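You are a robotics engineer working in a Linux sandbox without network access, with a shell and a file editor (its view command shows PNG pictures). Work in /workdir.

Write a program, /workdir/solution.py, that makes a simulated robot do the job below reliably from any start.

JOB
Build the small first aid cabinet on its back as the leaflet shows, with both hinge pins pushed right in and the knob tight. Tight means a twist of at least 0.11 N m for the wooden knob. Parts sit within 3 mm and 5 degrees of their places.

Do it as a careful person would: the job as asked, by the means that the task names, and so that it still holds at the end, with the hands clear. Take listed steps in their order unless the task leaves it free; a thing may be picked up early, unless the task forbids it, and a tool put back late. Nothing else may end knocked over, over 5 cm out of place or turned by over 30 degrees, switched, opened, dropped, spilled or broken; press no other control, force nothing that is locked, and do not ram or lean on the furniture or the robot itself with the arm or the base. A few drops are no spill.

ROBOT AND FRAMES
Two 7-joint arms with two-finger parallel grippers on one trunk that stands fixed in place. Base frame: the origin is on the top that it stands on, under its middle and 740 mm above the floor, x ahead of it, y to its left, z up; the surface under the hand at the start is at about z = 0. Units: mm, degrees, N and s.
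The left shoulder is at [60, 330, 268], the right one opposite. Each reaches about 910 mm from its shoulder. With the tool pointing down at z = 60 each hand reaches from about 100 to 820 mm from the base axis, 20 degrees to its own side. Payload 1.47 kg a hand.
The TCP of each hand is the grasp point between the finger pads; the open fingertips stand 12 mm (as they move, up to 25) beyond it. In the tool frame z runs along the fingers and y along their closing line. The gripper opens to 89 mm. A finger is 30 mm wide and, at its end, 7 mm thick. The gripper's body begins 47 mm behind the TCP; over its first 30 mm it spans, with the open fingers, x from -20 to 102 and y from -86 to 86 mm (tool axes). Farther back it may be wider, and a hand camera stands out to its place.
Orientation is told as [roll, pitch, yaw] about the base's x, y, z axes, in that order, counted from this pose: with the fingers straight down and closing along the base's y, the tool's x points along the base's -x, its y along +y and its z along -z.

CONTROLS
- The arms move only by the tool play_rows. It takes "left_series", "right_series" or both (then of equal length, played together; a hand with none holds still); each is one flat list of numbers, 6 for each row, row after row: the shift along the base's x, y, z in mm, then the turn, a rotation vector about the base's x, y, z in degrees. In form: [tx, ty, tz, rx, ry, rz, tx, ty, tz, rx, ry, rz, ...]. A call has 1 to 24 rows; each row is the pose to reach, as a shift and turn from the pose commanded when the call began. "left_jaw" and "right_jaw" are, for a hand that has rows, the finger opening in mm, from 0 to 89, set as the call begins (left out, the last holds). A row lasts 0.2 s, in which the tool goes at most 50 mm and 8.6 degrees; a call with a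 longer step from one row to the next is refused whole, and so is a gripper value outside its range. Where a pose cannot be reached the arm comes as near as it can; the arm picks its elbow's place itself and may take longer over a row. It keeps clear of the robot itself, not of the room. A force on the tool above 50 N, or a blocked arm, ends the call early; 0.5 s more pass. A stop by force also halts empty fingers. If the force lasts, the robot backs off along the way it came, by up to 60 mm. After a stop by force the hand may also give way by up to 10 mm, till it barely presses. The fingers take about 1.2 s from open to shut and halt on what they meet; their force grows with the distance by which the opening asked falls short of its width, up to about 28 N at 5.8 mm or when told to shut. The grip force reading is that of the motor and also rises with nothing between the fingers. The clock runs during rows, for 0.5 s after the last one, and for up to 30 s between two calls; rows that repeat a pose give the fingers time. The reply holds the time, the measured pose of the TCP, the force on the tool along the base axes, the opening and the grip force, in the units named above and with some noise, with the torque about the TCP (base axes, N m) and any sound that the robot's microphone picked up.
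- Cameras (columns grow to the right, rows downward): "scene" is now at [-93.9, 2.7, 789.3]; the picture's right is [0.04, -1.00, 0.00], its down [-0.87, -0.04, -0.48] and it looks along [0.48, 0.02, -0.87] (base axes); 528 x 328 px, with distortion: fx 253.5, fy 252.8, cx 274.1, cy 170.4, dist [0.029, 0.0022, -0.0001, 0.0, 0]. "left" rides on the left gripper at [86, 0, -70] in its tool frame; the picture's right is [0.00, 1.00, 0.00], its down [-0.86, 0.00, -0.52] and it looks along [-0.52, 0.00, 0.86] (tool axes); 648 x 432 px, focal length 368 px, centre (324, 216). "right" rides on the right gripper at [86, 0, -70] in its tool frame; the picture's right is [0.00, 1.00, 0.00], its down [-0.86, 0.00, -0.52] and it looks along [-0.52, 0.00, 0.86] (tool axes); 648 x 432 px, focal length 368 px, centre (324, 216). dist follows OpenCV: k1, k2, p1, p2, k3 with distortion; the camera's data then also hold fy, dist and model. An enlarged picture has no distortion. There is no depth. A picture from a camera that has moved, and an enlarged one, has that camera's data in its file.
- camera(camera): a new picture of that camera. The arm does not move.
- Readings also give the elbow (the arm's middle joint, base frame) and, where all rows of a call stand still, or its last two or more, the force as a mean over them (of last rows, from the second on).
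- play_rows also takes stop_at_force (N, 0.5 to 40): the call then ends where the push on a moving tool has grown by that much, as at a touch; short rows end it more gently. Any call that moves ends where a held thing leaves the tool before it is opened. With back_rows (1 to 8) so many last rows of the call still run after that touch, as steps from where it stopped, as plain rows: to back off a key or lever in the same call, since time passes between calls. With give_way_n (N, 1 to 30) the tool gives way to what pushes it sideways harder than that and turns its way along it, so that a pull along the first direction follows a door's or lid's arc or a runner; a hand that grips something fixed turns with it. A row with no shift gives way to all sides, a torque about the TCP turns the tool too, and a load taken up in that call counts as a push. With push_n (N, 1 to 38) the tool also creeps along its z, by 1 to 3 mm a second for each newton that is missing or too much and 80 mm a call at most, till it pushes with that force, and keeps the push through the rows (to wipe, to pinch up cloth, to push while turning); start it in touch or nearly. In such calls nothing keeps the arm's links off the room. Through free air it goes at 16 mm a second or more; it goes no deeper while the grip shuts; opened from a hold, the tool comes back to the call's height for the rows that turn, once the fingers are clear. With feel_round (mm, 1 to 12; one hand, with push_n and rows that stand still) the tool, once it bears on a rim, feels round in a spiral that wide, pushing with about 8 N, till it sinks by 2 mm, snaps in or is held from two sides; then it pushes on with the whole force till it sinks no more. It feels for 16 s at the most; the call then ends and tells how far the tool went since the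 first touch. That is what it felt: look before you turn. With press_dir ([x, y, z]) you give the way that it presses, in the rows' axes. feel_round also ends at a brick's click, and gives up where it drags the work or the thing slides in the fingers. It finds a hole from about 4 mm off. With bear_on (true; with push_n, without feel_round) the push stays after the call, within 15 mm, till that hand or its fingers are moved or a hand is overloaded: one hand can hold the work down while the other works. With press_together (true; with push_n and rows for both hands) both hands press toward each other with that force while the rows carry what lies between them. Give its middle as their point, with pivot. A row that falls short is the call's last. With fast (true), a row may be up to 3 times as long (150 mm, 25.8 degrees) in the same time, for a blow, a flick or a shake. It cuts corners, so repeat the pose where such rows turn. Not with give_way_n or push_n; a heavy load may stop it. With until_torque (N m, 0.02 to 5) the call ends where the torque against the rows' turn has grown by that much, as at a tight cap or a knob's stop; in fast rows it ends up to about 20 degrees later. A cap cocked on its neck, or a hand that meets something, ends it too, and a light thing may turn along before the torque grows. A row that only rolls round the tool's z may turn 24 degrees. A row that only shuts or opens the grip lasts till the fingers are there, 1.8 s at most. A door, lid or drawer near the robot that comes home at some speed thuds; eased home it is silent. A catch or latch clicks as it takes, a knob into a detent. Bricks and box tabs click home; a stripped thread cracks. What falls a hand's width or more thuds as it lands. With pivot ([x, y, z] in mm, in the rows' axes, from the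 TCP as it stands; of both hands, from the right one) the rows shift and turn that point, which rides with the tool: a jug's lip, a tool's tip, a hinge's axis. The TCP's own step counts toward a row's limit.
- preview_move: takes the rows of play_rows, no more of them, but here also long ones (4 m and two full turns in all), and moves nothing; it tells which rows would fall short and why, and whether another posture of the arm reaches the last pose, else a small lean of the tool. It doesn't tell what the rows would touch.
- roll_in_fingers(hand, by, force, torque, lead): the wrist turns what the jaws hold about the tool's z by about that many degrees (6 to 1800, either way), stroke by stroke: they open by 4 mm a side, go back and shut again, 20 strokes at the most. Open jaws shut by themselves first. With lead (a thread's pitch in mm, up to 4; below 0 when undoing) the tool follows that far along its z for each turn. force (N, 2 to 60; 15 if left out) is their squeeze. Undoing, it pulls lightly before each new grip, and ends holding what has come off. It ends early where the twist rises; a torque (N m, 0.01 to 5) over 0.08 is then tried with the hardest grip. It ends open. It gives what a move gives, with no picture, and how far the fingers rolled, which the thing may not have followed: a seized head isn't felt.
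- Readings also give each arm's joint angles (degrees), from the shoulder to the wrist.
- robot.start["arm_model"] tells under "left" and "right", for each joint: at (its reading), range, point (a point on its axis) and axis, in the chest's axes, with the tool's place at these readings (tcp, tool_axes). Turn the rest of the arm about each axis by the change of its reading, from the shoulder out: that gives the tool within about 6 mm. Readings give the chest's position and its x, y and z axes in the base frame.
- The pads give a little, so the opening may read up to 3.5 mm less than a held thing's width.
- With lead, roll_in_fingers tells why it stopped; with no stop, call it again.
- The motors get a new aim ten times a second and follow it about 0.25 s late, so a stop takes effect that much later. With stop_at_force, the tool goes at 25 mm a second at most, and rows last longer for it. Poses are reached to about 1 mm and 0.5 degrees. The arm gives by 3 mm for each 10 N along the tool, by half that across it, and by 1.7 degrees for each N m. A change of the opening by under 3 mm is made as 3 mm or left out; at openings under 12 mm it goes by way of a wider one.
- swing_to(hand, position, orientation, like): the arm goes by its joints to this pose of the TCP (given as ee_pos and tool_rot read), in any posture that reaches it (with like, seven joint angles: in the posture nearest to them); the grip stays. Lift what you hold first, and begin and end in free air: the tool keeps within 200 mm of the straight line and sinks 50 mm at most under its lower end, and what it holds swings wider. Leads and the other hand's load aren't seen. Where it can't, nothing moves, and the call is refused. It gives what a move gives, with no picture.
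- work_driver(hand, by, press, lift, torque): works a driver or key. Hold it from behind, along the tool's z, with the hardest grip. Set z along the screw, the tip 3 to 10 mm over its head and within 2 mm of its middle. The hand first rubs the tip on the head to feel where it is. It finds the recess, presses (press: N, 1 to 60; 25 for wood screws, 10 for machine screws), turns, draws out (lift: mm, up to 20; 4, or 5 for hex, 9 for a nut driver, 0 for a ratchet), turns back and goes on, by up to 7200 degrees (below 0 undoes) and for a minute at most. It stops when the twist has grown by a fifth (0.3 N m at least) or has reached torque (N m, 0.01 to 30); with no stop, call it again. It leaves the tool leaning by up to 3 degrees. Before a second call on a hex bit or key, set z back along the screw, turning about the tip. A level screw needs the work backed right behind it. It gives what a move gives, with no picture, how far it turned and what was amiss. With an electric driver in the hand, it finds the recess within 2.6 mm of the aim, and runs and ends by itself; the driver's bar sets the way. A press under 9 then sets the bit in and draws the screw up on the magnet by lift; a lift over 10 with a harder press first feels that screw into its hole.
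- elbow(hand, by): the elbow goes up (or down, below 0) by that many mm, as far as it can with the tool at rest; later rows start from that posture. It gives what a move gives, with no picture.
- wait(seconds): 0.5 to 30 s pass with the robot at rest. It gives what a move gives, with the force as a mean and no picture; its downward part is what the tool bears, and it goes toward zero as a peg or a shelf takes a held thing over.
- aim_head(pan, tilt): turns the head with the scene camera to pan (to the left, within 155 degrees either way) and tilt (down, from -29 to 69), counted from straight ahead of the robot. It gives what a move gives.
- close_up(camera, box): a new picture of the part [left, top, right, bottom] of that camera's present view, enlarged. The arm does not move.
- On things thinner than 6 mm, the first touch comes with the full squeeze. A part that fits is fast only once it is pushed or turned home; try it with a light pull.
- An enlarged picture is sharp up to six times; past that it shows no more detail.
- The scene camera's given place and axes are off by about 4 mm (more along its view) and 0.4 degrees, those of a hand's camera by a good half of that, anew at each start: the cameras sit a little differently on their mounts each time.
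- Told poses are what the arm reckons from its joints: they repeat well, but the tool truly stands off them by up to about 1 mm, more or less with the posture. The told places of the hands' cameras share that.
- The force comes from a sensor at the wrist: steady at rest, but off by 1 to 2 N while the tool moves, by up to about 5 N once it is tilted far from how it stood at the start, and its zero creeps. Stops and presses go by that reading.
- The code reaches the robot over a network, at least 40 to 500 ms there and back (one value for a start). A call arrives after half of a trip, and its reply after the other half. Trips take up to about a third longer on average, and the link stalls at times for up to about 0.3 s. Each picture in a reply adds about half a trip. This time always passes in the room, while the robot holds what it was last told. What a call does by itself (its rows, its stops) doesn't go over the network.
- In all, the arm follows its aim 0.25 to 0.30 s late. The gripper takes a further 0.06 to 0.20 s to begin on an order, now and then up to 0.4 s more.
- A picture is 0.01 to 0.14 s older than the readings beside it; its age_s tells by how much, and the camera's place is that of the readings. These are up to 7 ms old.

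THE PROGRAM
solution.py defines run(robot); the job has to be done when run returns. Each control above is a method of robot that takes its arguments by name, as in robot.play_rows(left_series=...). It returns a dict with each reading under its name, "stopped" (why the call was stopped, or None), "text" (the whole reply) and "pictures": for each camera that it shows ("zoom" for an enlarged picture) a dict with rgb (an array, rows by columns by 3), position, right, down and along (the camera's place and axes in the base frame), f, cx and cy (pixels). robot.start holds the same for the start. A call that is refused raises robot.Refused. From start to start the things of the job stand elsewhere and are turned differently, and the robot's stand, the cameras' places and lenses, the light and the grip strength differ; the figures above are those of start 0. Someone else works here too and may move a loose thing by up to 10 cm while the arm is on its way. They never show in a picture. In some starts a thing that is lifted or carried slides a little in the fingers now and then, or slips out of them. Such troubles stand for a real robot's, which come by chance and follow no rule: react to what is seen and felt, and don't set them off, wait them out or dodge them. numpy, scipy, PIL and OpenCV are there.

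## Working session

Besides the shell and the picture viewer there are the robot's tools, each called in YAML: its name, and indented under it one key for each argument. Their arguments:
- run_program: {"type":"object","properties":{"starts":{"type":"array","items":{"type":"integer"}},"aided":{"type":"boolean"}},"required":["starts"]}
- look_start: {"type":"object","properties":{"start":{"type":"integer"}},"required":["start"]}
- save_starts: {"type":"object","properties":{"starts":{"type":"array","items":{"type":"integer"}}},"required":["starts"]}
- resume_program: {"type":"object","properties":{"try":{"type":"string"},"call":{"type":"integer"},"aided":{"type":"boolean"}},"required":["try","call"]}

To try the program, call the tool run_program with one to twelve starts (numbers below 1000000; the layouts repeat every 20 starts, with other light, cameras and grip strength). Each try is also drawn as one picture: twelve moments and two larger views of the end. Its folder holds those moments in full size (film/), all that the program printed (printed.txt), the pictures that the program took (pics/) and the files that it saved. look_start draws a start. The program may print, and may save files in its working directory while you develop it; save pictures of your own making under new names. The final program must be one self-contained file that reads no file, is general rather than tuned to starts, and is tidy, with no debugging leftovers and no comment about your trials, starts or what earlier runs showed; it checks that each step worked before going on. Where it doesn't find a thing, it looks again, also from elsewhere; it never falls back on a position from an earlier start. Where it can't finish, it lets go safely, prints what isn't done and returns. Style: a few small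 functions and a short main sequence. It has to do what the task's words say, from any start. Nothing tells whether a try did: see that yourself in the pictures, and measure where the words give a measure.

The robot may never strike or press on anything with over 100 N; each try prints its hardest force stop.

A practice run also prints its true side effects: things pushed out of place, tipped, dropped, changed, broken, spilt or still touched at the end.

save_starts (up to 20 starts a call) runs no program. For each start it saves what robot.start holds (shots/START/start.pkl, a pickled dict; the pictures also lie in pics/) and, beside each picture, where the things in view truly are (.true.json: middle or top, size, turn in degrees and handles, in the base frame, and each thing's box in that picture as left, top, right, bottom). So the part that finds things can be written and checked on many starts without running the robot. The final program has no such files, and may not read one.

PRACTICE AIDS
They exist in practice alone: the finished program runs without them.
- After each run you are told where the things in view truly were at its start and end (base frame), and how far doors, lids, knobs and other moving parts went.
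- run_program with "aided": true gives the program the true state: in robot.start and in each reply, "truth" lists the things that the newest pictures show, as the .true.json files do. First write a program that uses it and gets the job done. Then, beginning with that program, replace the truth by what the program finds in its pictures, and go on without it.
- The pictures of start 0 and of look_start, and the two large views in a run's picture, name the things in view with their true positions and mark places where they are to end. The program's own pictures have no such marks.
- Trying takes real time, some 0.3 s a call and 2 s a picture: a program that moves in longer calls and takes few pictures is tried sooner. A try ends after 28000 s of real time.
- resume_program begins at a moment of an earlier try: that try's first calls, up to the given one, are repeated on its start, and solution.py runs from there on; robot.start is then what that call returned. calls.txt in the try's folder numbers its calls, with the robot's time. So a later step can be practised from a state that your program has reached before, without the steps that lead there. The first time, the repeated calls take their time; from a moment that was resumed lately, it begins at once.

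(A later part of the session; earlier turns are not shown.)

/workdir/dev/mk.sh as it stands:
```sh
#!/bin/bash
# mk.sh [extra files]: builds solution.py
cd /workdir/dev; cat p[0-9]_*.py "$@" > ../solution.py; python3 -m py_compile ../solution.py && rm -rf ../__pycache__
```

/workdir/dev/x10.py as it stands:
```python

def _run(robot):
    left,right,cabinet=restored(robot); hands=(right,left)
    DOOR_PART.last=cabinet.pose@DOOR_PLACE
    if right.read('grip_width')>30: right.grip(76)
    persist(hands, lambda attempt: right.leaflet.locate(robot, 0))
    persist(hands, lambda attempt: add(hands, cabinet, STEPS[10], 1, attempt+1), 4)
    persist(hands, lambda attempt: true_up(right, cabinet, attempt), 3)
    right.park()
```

```bash
cd /workdir/dev; ./mk.sh devtools.py state.py x10.py; sed -n 585,600p /workdir/runs/068_start173/calls.txt | cut -c1-200; cat devtools.py
```

```text
585 1049.1 s play_rows
586 1052.8 s play_rows
587 1054.3 s play_rows
588 1056.7 s play_rows
589 1059.0 s play_rows
590 1060.8 s play_rows
591 1065.1 s play_rows
592 1066.2 s elbow
593 1067.3 s play_rows
594 1069.8 s swing_to
595 1072.0 s play_rows
596 1072.1 s preview_move
597 1075.5 s play_rows
598 1076.9 s elbow
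599 1078.3 s play_rows
600 1078.5 s camera

# ---- dev only
import pickle as _pk, functools as _ft, time as _time
np.set_printoptions(precision=2,suppress=True,linewidth=200)
PICS=[]; FITS=[]; _LOG=open('log.txt','w'); _T=[0]
def log(*a): print(f'{_T[0]:7.1f}',*a,file=_LOG); _LOG.flush()
def say(*a): log(*a); print(f'{_T[0]:.0f}',*a)
import warnings; warnings.simplefilter('ignore')
def xyy(T): return np.r_[T[:3,3],Rotation.from_matrix(T[:3,:3]).as_euler('xyz',degrees=True)]
def from_xyy(v): return pose(*v[:3],v[5],v[4],v[3])
def _name(shape): return next((k for k,v in globals().items() if v is shape),'joined')
_look=Hand.look
def _lk(self,*a,**k):
    rb=self.robot; got={}
    class R:
        def camera(s,**k): got.update(rb.camera(**k)); return got
    self.robot=R()
    try: p=_look(self,*a,**k)
    finally: self.robot=rb
    t=got.get('truth'); t=t['things'] if isinstance(t,dict) else t
    PICS.append(dict(jpg=cv2.imencode('.png',p.rgb.astype(np.uint8))[1] if 0 else None,f=p.f,cx=p.centre[0]+.5,cy=p.centre[1]+.5,camera=p.camera.copy(),screens=p.screens,hand=self.name,tool=self.now(),t=self.reading['t'],truth=t,
        held=self.held if self.part else None,part=self.part and self.part.name))
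    p.n=len(PICS)-1; log('PIC',p.n,self.name,xyy(self.now()))
    if self.part and t:
        H=self.now()@self.held; b=self.part.shape.blocks; lo,hi=b[:,0].min(0),b[:,1].max(0)
        c=[x for x in t if self.part.name.split()[-1] in x['name']]
        if c:
            x=min(c,key=lambda x:np.linalg.norm(x['centre']-H[:3,3]))
            log('  INHAND',self.part.name,p.n,apply(inv(H),x['centre']).round(1),'tilt',x['tilt'])
    return p
Hand.look=_lk
_fit=fit
def fit(shape,guess,pics,spread,screens=(),reach=4.0):
    T,like=_fit(shape,guess,pics,spread,screens,reach); pic=pics[-1]
    import sys; who=sys._getframe(1).f_code.co_name
    if who[0]!='<' and who not in ('pinpoint','glimpses'):
        log('  FIT',who,_name(shape),'pic',pic.n,'moved',as_step(inv(guess)@T),f'like {like:.2f}','->',xyy(T))
        FITS.append(dict(who=who,shape=_name(shape),n=pic.n,guess=guess,T=T,like=like,spread=spread,screens=screens,reach=reach,built=len(_CAB[0].parts)))
    elif like>.55 and who not in ('pinpoint','glimpses'): log('     cand',_name(shape),pic.n,f'{like:.2f}',xyy(T).round(1))
    return T,like
_play=Hand.play
def _pl(self,poses,**o):
    jaw=None
    try: return _play(self,poses,**o)
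    finally:
        _T[0]=self.reading['t']; _N[0]+=1
        extra=[l for l in self.reading['text'].split('\n') if l and not l.startswith(('left_','right_','chest','head ','t:','stopped','truth')) and 'joints allow' not in l]
        log(f"{self.name[0]} n={len(poses)}",'' if jaw is None else f'jaw={jaw}',o or '','goal',xyy(poses[-1]),'err',as_step(inv(poses[-1])@self.now()),'F',self.read('contact_force'),'M',self.read('ft_torque'),'w',self.read('grip_width'),'q7',self.read('joint angles')[6],(self.reading['stopped'] or '').replace('approached as far as the arm can','')[:170],*[e[:200] for e in extra])
Hand.play=_pl; _N=[0]; _CAB=[]
_ci=Cabinet.__init__
def _cin(self): _ci(self); _CAB.append(self)
Cabinet.__init__=_cin
def _tinit(self,*a): Exception.__init__(self,*a); (log if isinstance(self,Blocked) else say)('TROUBLE',*a)
Trouble.__init__=_tinit
_reaches=Hand.reaches
def _rc(self,opening,goal,*f):
    r=_reaches(self,opening,goal,*f)
    if not r: log('  no reach',self.name,xyy(goal))
    return r
_room=Hand.room
def _rm(self,poses,opening):
    r=_room(self,poses,opening)
    if r<30: log('  ROOM',self.name,len(poses),round(r,1),xyy(min(poses,key=lambda T:_room(self,[T],opening))).round())
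    return r
Hand.room=_rm
_ll=Leaflet.locate
def _lloc(self,robot,pan):
    _ll(self,robot,pan); log('LEAFLET',self.foot)
Leaflet.locate=_lloc
Hand.reaches=_rc
def _traced(f):
    @_ft.wraps(f)
    def g(*a,**k):
        log('>>',f.__name__,*[x.name for x in a if isinstance(x,(Part,Hand))]); return f(*a,**k)
    return g
for _n in 'find hunt calibrate take insert check rake stand_up'.split(): globals()[_n]=_traced(globals()[_n])
_pp=pinpoint
def pinpoint(shape,T,pics,screens):
    U,l=_pp(shape,T,pics,screens)
    if l>.5: log('     pinp',_name(shape),pics[-1].n,f'{l:.2f}',xyy(U).round(1))
    return U,l
_hunt=hunt
def hunt(hand,cabinet,part,spot,skip):
    T=_hunt(hand,cabinet,part,spot,skip)
    t=[(x['centre'],x['yaw'],x['tilt']) for x in (PICS[-1]['truth'] or []) if part.name.split()[-1] in x['name'] and T is not None and np.linalg.norm(x['centre']-T[:3,3])<60]
    log('HUNTED',part.name,None if T is None else xyy(T).round(1),'truth',t)
    return T
_lik=likeness
def likeness(shape,T,pic,screens=(),pick=np.min):
    r=_lik(shape,T,pic,screens,pick)
    if pick is np.max and _name(shape)!='joined': log('  LIKE',_name(shape),pic.n,f'{r:.2f}')
    return r
_fm=fit_mount
def fit_mount(*a):
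    e,T=_fm(*a); log('MOUNT',as_step(e),xyy(T)); return e,T
_offset=Hand.offset
def _of(hand,target):
    r=_offset(hand,target); import sys; log('  offset',hand.part and hand.part.name,r,sys._getframe(1).f_code.co_name); return r
Hand.offset=_of
_ds=Hand.light_across_fingers
def _dsp(hand,z):
    a,l=_ds(hand,z)
    if len(z)==1: r=a[~l[0]][[0,-1]]; log('TIPS',hand.name,r,r.mean().round(2))
    return a,l
Hand.light_across_fingers=_dsp
_ns=slide_of_board
def slide_of_board(hand):
    r=_ns(hand); log('SLID' if r>5 else '  slide',hand.part.name,round(r,1)); return r
_pr=probe
def probe(hand,mouth,*a):
    n=_N[0]; r=_pr(hand,mouth,*a); log('PROBE',hand.name,hand.part.name,r,_N[0]-n,_offset(hand,mouth)[[0,1,5]]); return r
_run=run
def run(robot):
    _roll=robot.roll_in_fingers
    class Proxy:
        def __getattr__(s,k): return getattr(robot,k)
        def preview_move(s,**k):
            r=robot.preview_move(**k)
            if 'short' in r['text']: log('  PREVIEW',len(list(k.values())[0])//6,r['text'].replace('\n',' ')[:330])
            return r
        def roll_in_fingers(s,**k):
            r=_roll(**k); _T[0]=r['t']; log('ROLL',r['stopped'],r['right_ee_pos'],r['right_grip_width'],[l for l in r['text'].split('\n') if 'roll' in l]); return r
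    try: _run(Proxy())
    except Exception as e:
        import traceback; log(traceback.format_exc()); print('CRASH',repr(e))
    finally: _pk.dump(dict(pics=PICS,fits=FITS,parts=[(_name(s),p) for s,p in _CAB[0].parts]),open('dump.pkl','wb')); print('end',_T[0],len(PICS),'pics')
_md=measure_door
def measure_door(hand,cabinet):
    d=_md(hand,cabinet); t={x['name']:np.array(x['centre']) for x in PICS[-1]['truth'] or []}; R=cabinet.pose[:3,:3]; e=inv(cabinet.pose)@d
    tr=[((t[n]-t['cabinet back panel'])@R-w)[:2].round(1) for n,w in (('glazed cabinet door',(0,-7,0)),) if n in t and 'cabinet back panel' in t]
    say('DOOR',e[:2,3].round(1),round(yaw_of(e),1),'truth',*tr,'like',[round(float(x['like']),2) for x in FITS[-2:]])
    return d

_pg=pin_gap
def pin_gap(hand,cabinet,place):
    b=cabinet.pose; g=_pg(hand,cabinet,place); t=PICS[-1]['truth'] or []; R=cabinet.pose[:3,:3]; T=cabinet.pose@place
    pan=[np.array(x['centre']) for x in t if x['name']=='cabinet back panel']
    tr=[(abs(((x['centre']-pan[0])@R)[0])-128).round(1) for x in t if x['name']=='hinge pin' and pan and np.linalg.norm(x['centre']-T[:3,3])<50]
    say('GAP',int(np.sign(place[0,3])),'pic',len(PICS)-1,g if g is None else round(g,1),'shift',apply(inv(b@place),T[:3,3])[0].round(1),'truth',*tr); PICS[-1]['gap']=(T,g)
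    return g
```

resume_program:
  try: "068_start173"
  call: 591
  aided: true

```text
start 173: the program ran to its end; ended at 1559 s after 248 calls; force stops 0; side effects: none; picture: runs/069_start173/film.png
truly, at the start (base frame, mm): cabinet back panel middle [405.0, -68.0, 6.0], turned -97.0 degrees; hinge side middle [303.0, 206.0, 47.0], turned 164.0 degrees; plain side middle [289.0, 158.0, 41.0], turned 164.0 degrees; end board middle [351.0, 369.0, 46.0], turned -106.0 degrees; grooved shelf middle [326.0, 284.0, 42.0], turned -106.0 degrees; end board middle [339.0, 327.0, 46.0], turned -106.0 degrees; grooved shelf middle [314.0, 242.0, 42.0], turned -106.0 degrees; divider middle [347.0, -571.0, 30.0], turned -35.0 degrees; guard rail middle [130.0, -51.0, 6.0], turned -18.0 degrees; guard rail middle [196.0, -195.0, 6.0], turned -2.0 degrees; guard rail middle [223.0, 0.0, 6.0], turned -13.0 degrees; glazed cabinet door middle [374.0, -338.0, 30.0], turned 179.0 degrees; hinge pin middle [269.0, -517.0, 13.0], turned -125.0 degrees; wooden knob middle [546.0, -500.0, 15.0], turned -105.0 degrees; door rest middle [374.0, -344.0, 9.0], turned -1.0 degrees; board stand middle [320.0, 263.0, 15.0], turned -106.0 degrees
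truly, at the end (base frame, mm): cabinet back panel middle [405.0, -68.0, 6.0], turned -97.0 degrees; hinge side middle [313.0, -56.0, 45.0], turned -97.0 degrees; plain side middle [487.0, -78.0, 40.0], turned 83.0 degrees; end board middle [389.0, -193.0, 45.0], turned -97.0 degrees; grooved shelf middle [400.0, -109.0, 41.0], turned 83.0 degrees; end board middle [421.0, 58.0, 45.0], turned -97.0 degrees; grooved shelf middle [411.0, -26.0, 41.0], turned -97.0 degrees; divider middle [405.0, -67.0, 37.0], turned 83.0 degrees; guard rail middle [417.0, 32.0, 72.0], turned -97.0 degrees; guard rail middle [408.0, -51.0, 68.0], turned -98.0 degrees; guard rail middle [397.0, -135.0, 45.0], turned 83.0 degrees; glazed cabinet door middle [398.0, -67.0, 90.0], turned -97.0 degrees; hinge pin middle [232.0, -492.0, 13.0], turned -125.0 degrees; hinge pin middle [269.0, -517.0, 13.0], turned -125.0 degrees; wooden knob middle [546.0, -500.0, 15.0], turned -105.0 degrees; red knob middle [305.0, 465.0, 16.0], turned -90.0 degrees
1180 TROUBLE the cabinet is not to be seen
1230 TROUBLE the door slipped out of the fingers
1346 TROUBLE the cabinet is not to be seen
1555 DOOR [0.3 0.5] 0.2 truth [-0.1 -0.1] like [0.88, 0.99]
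end 1559.0 42 pics
```

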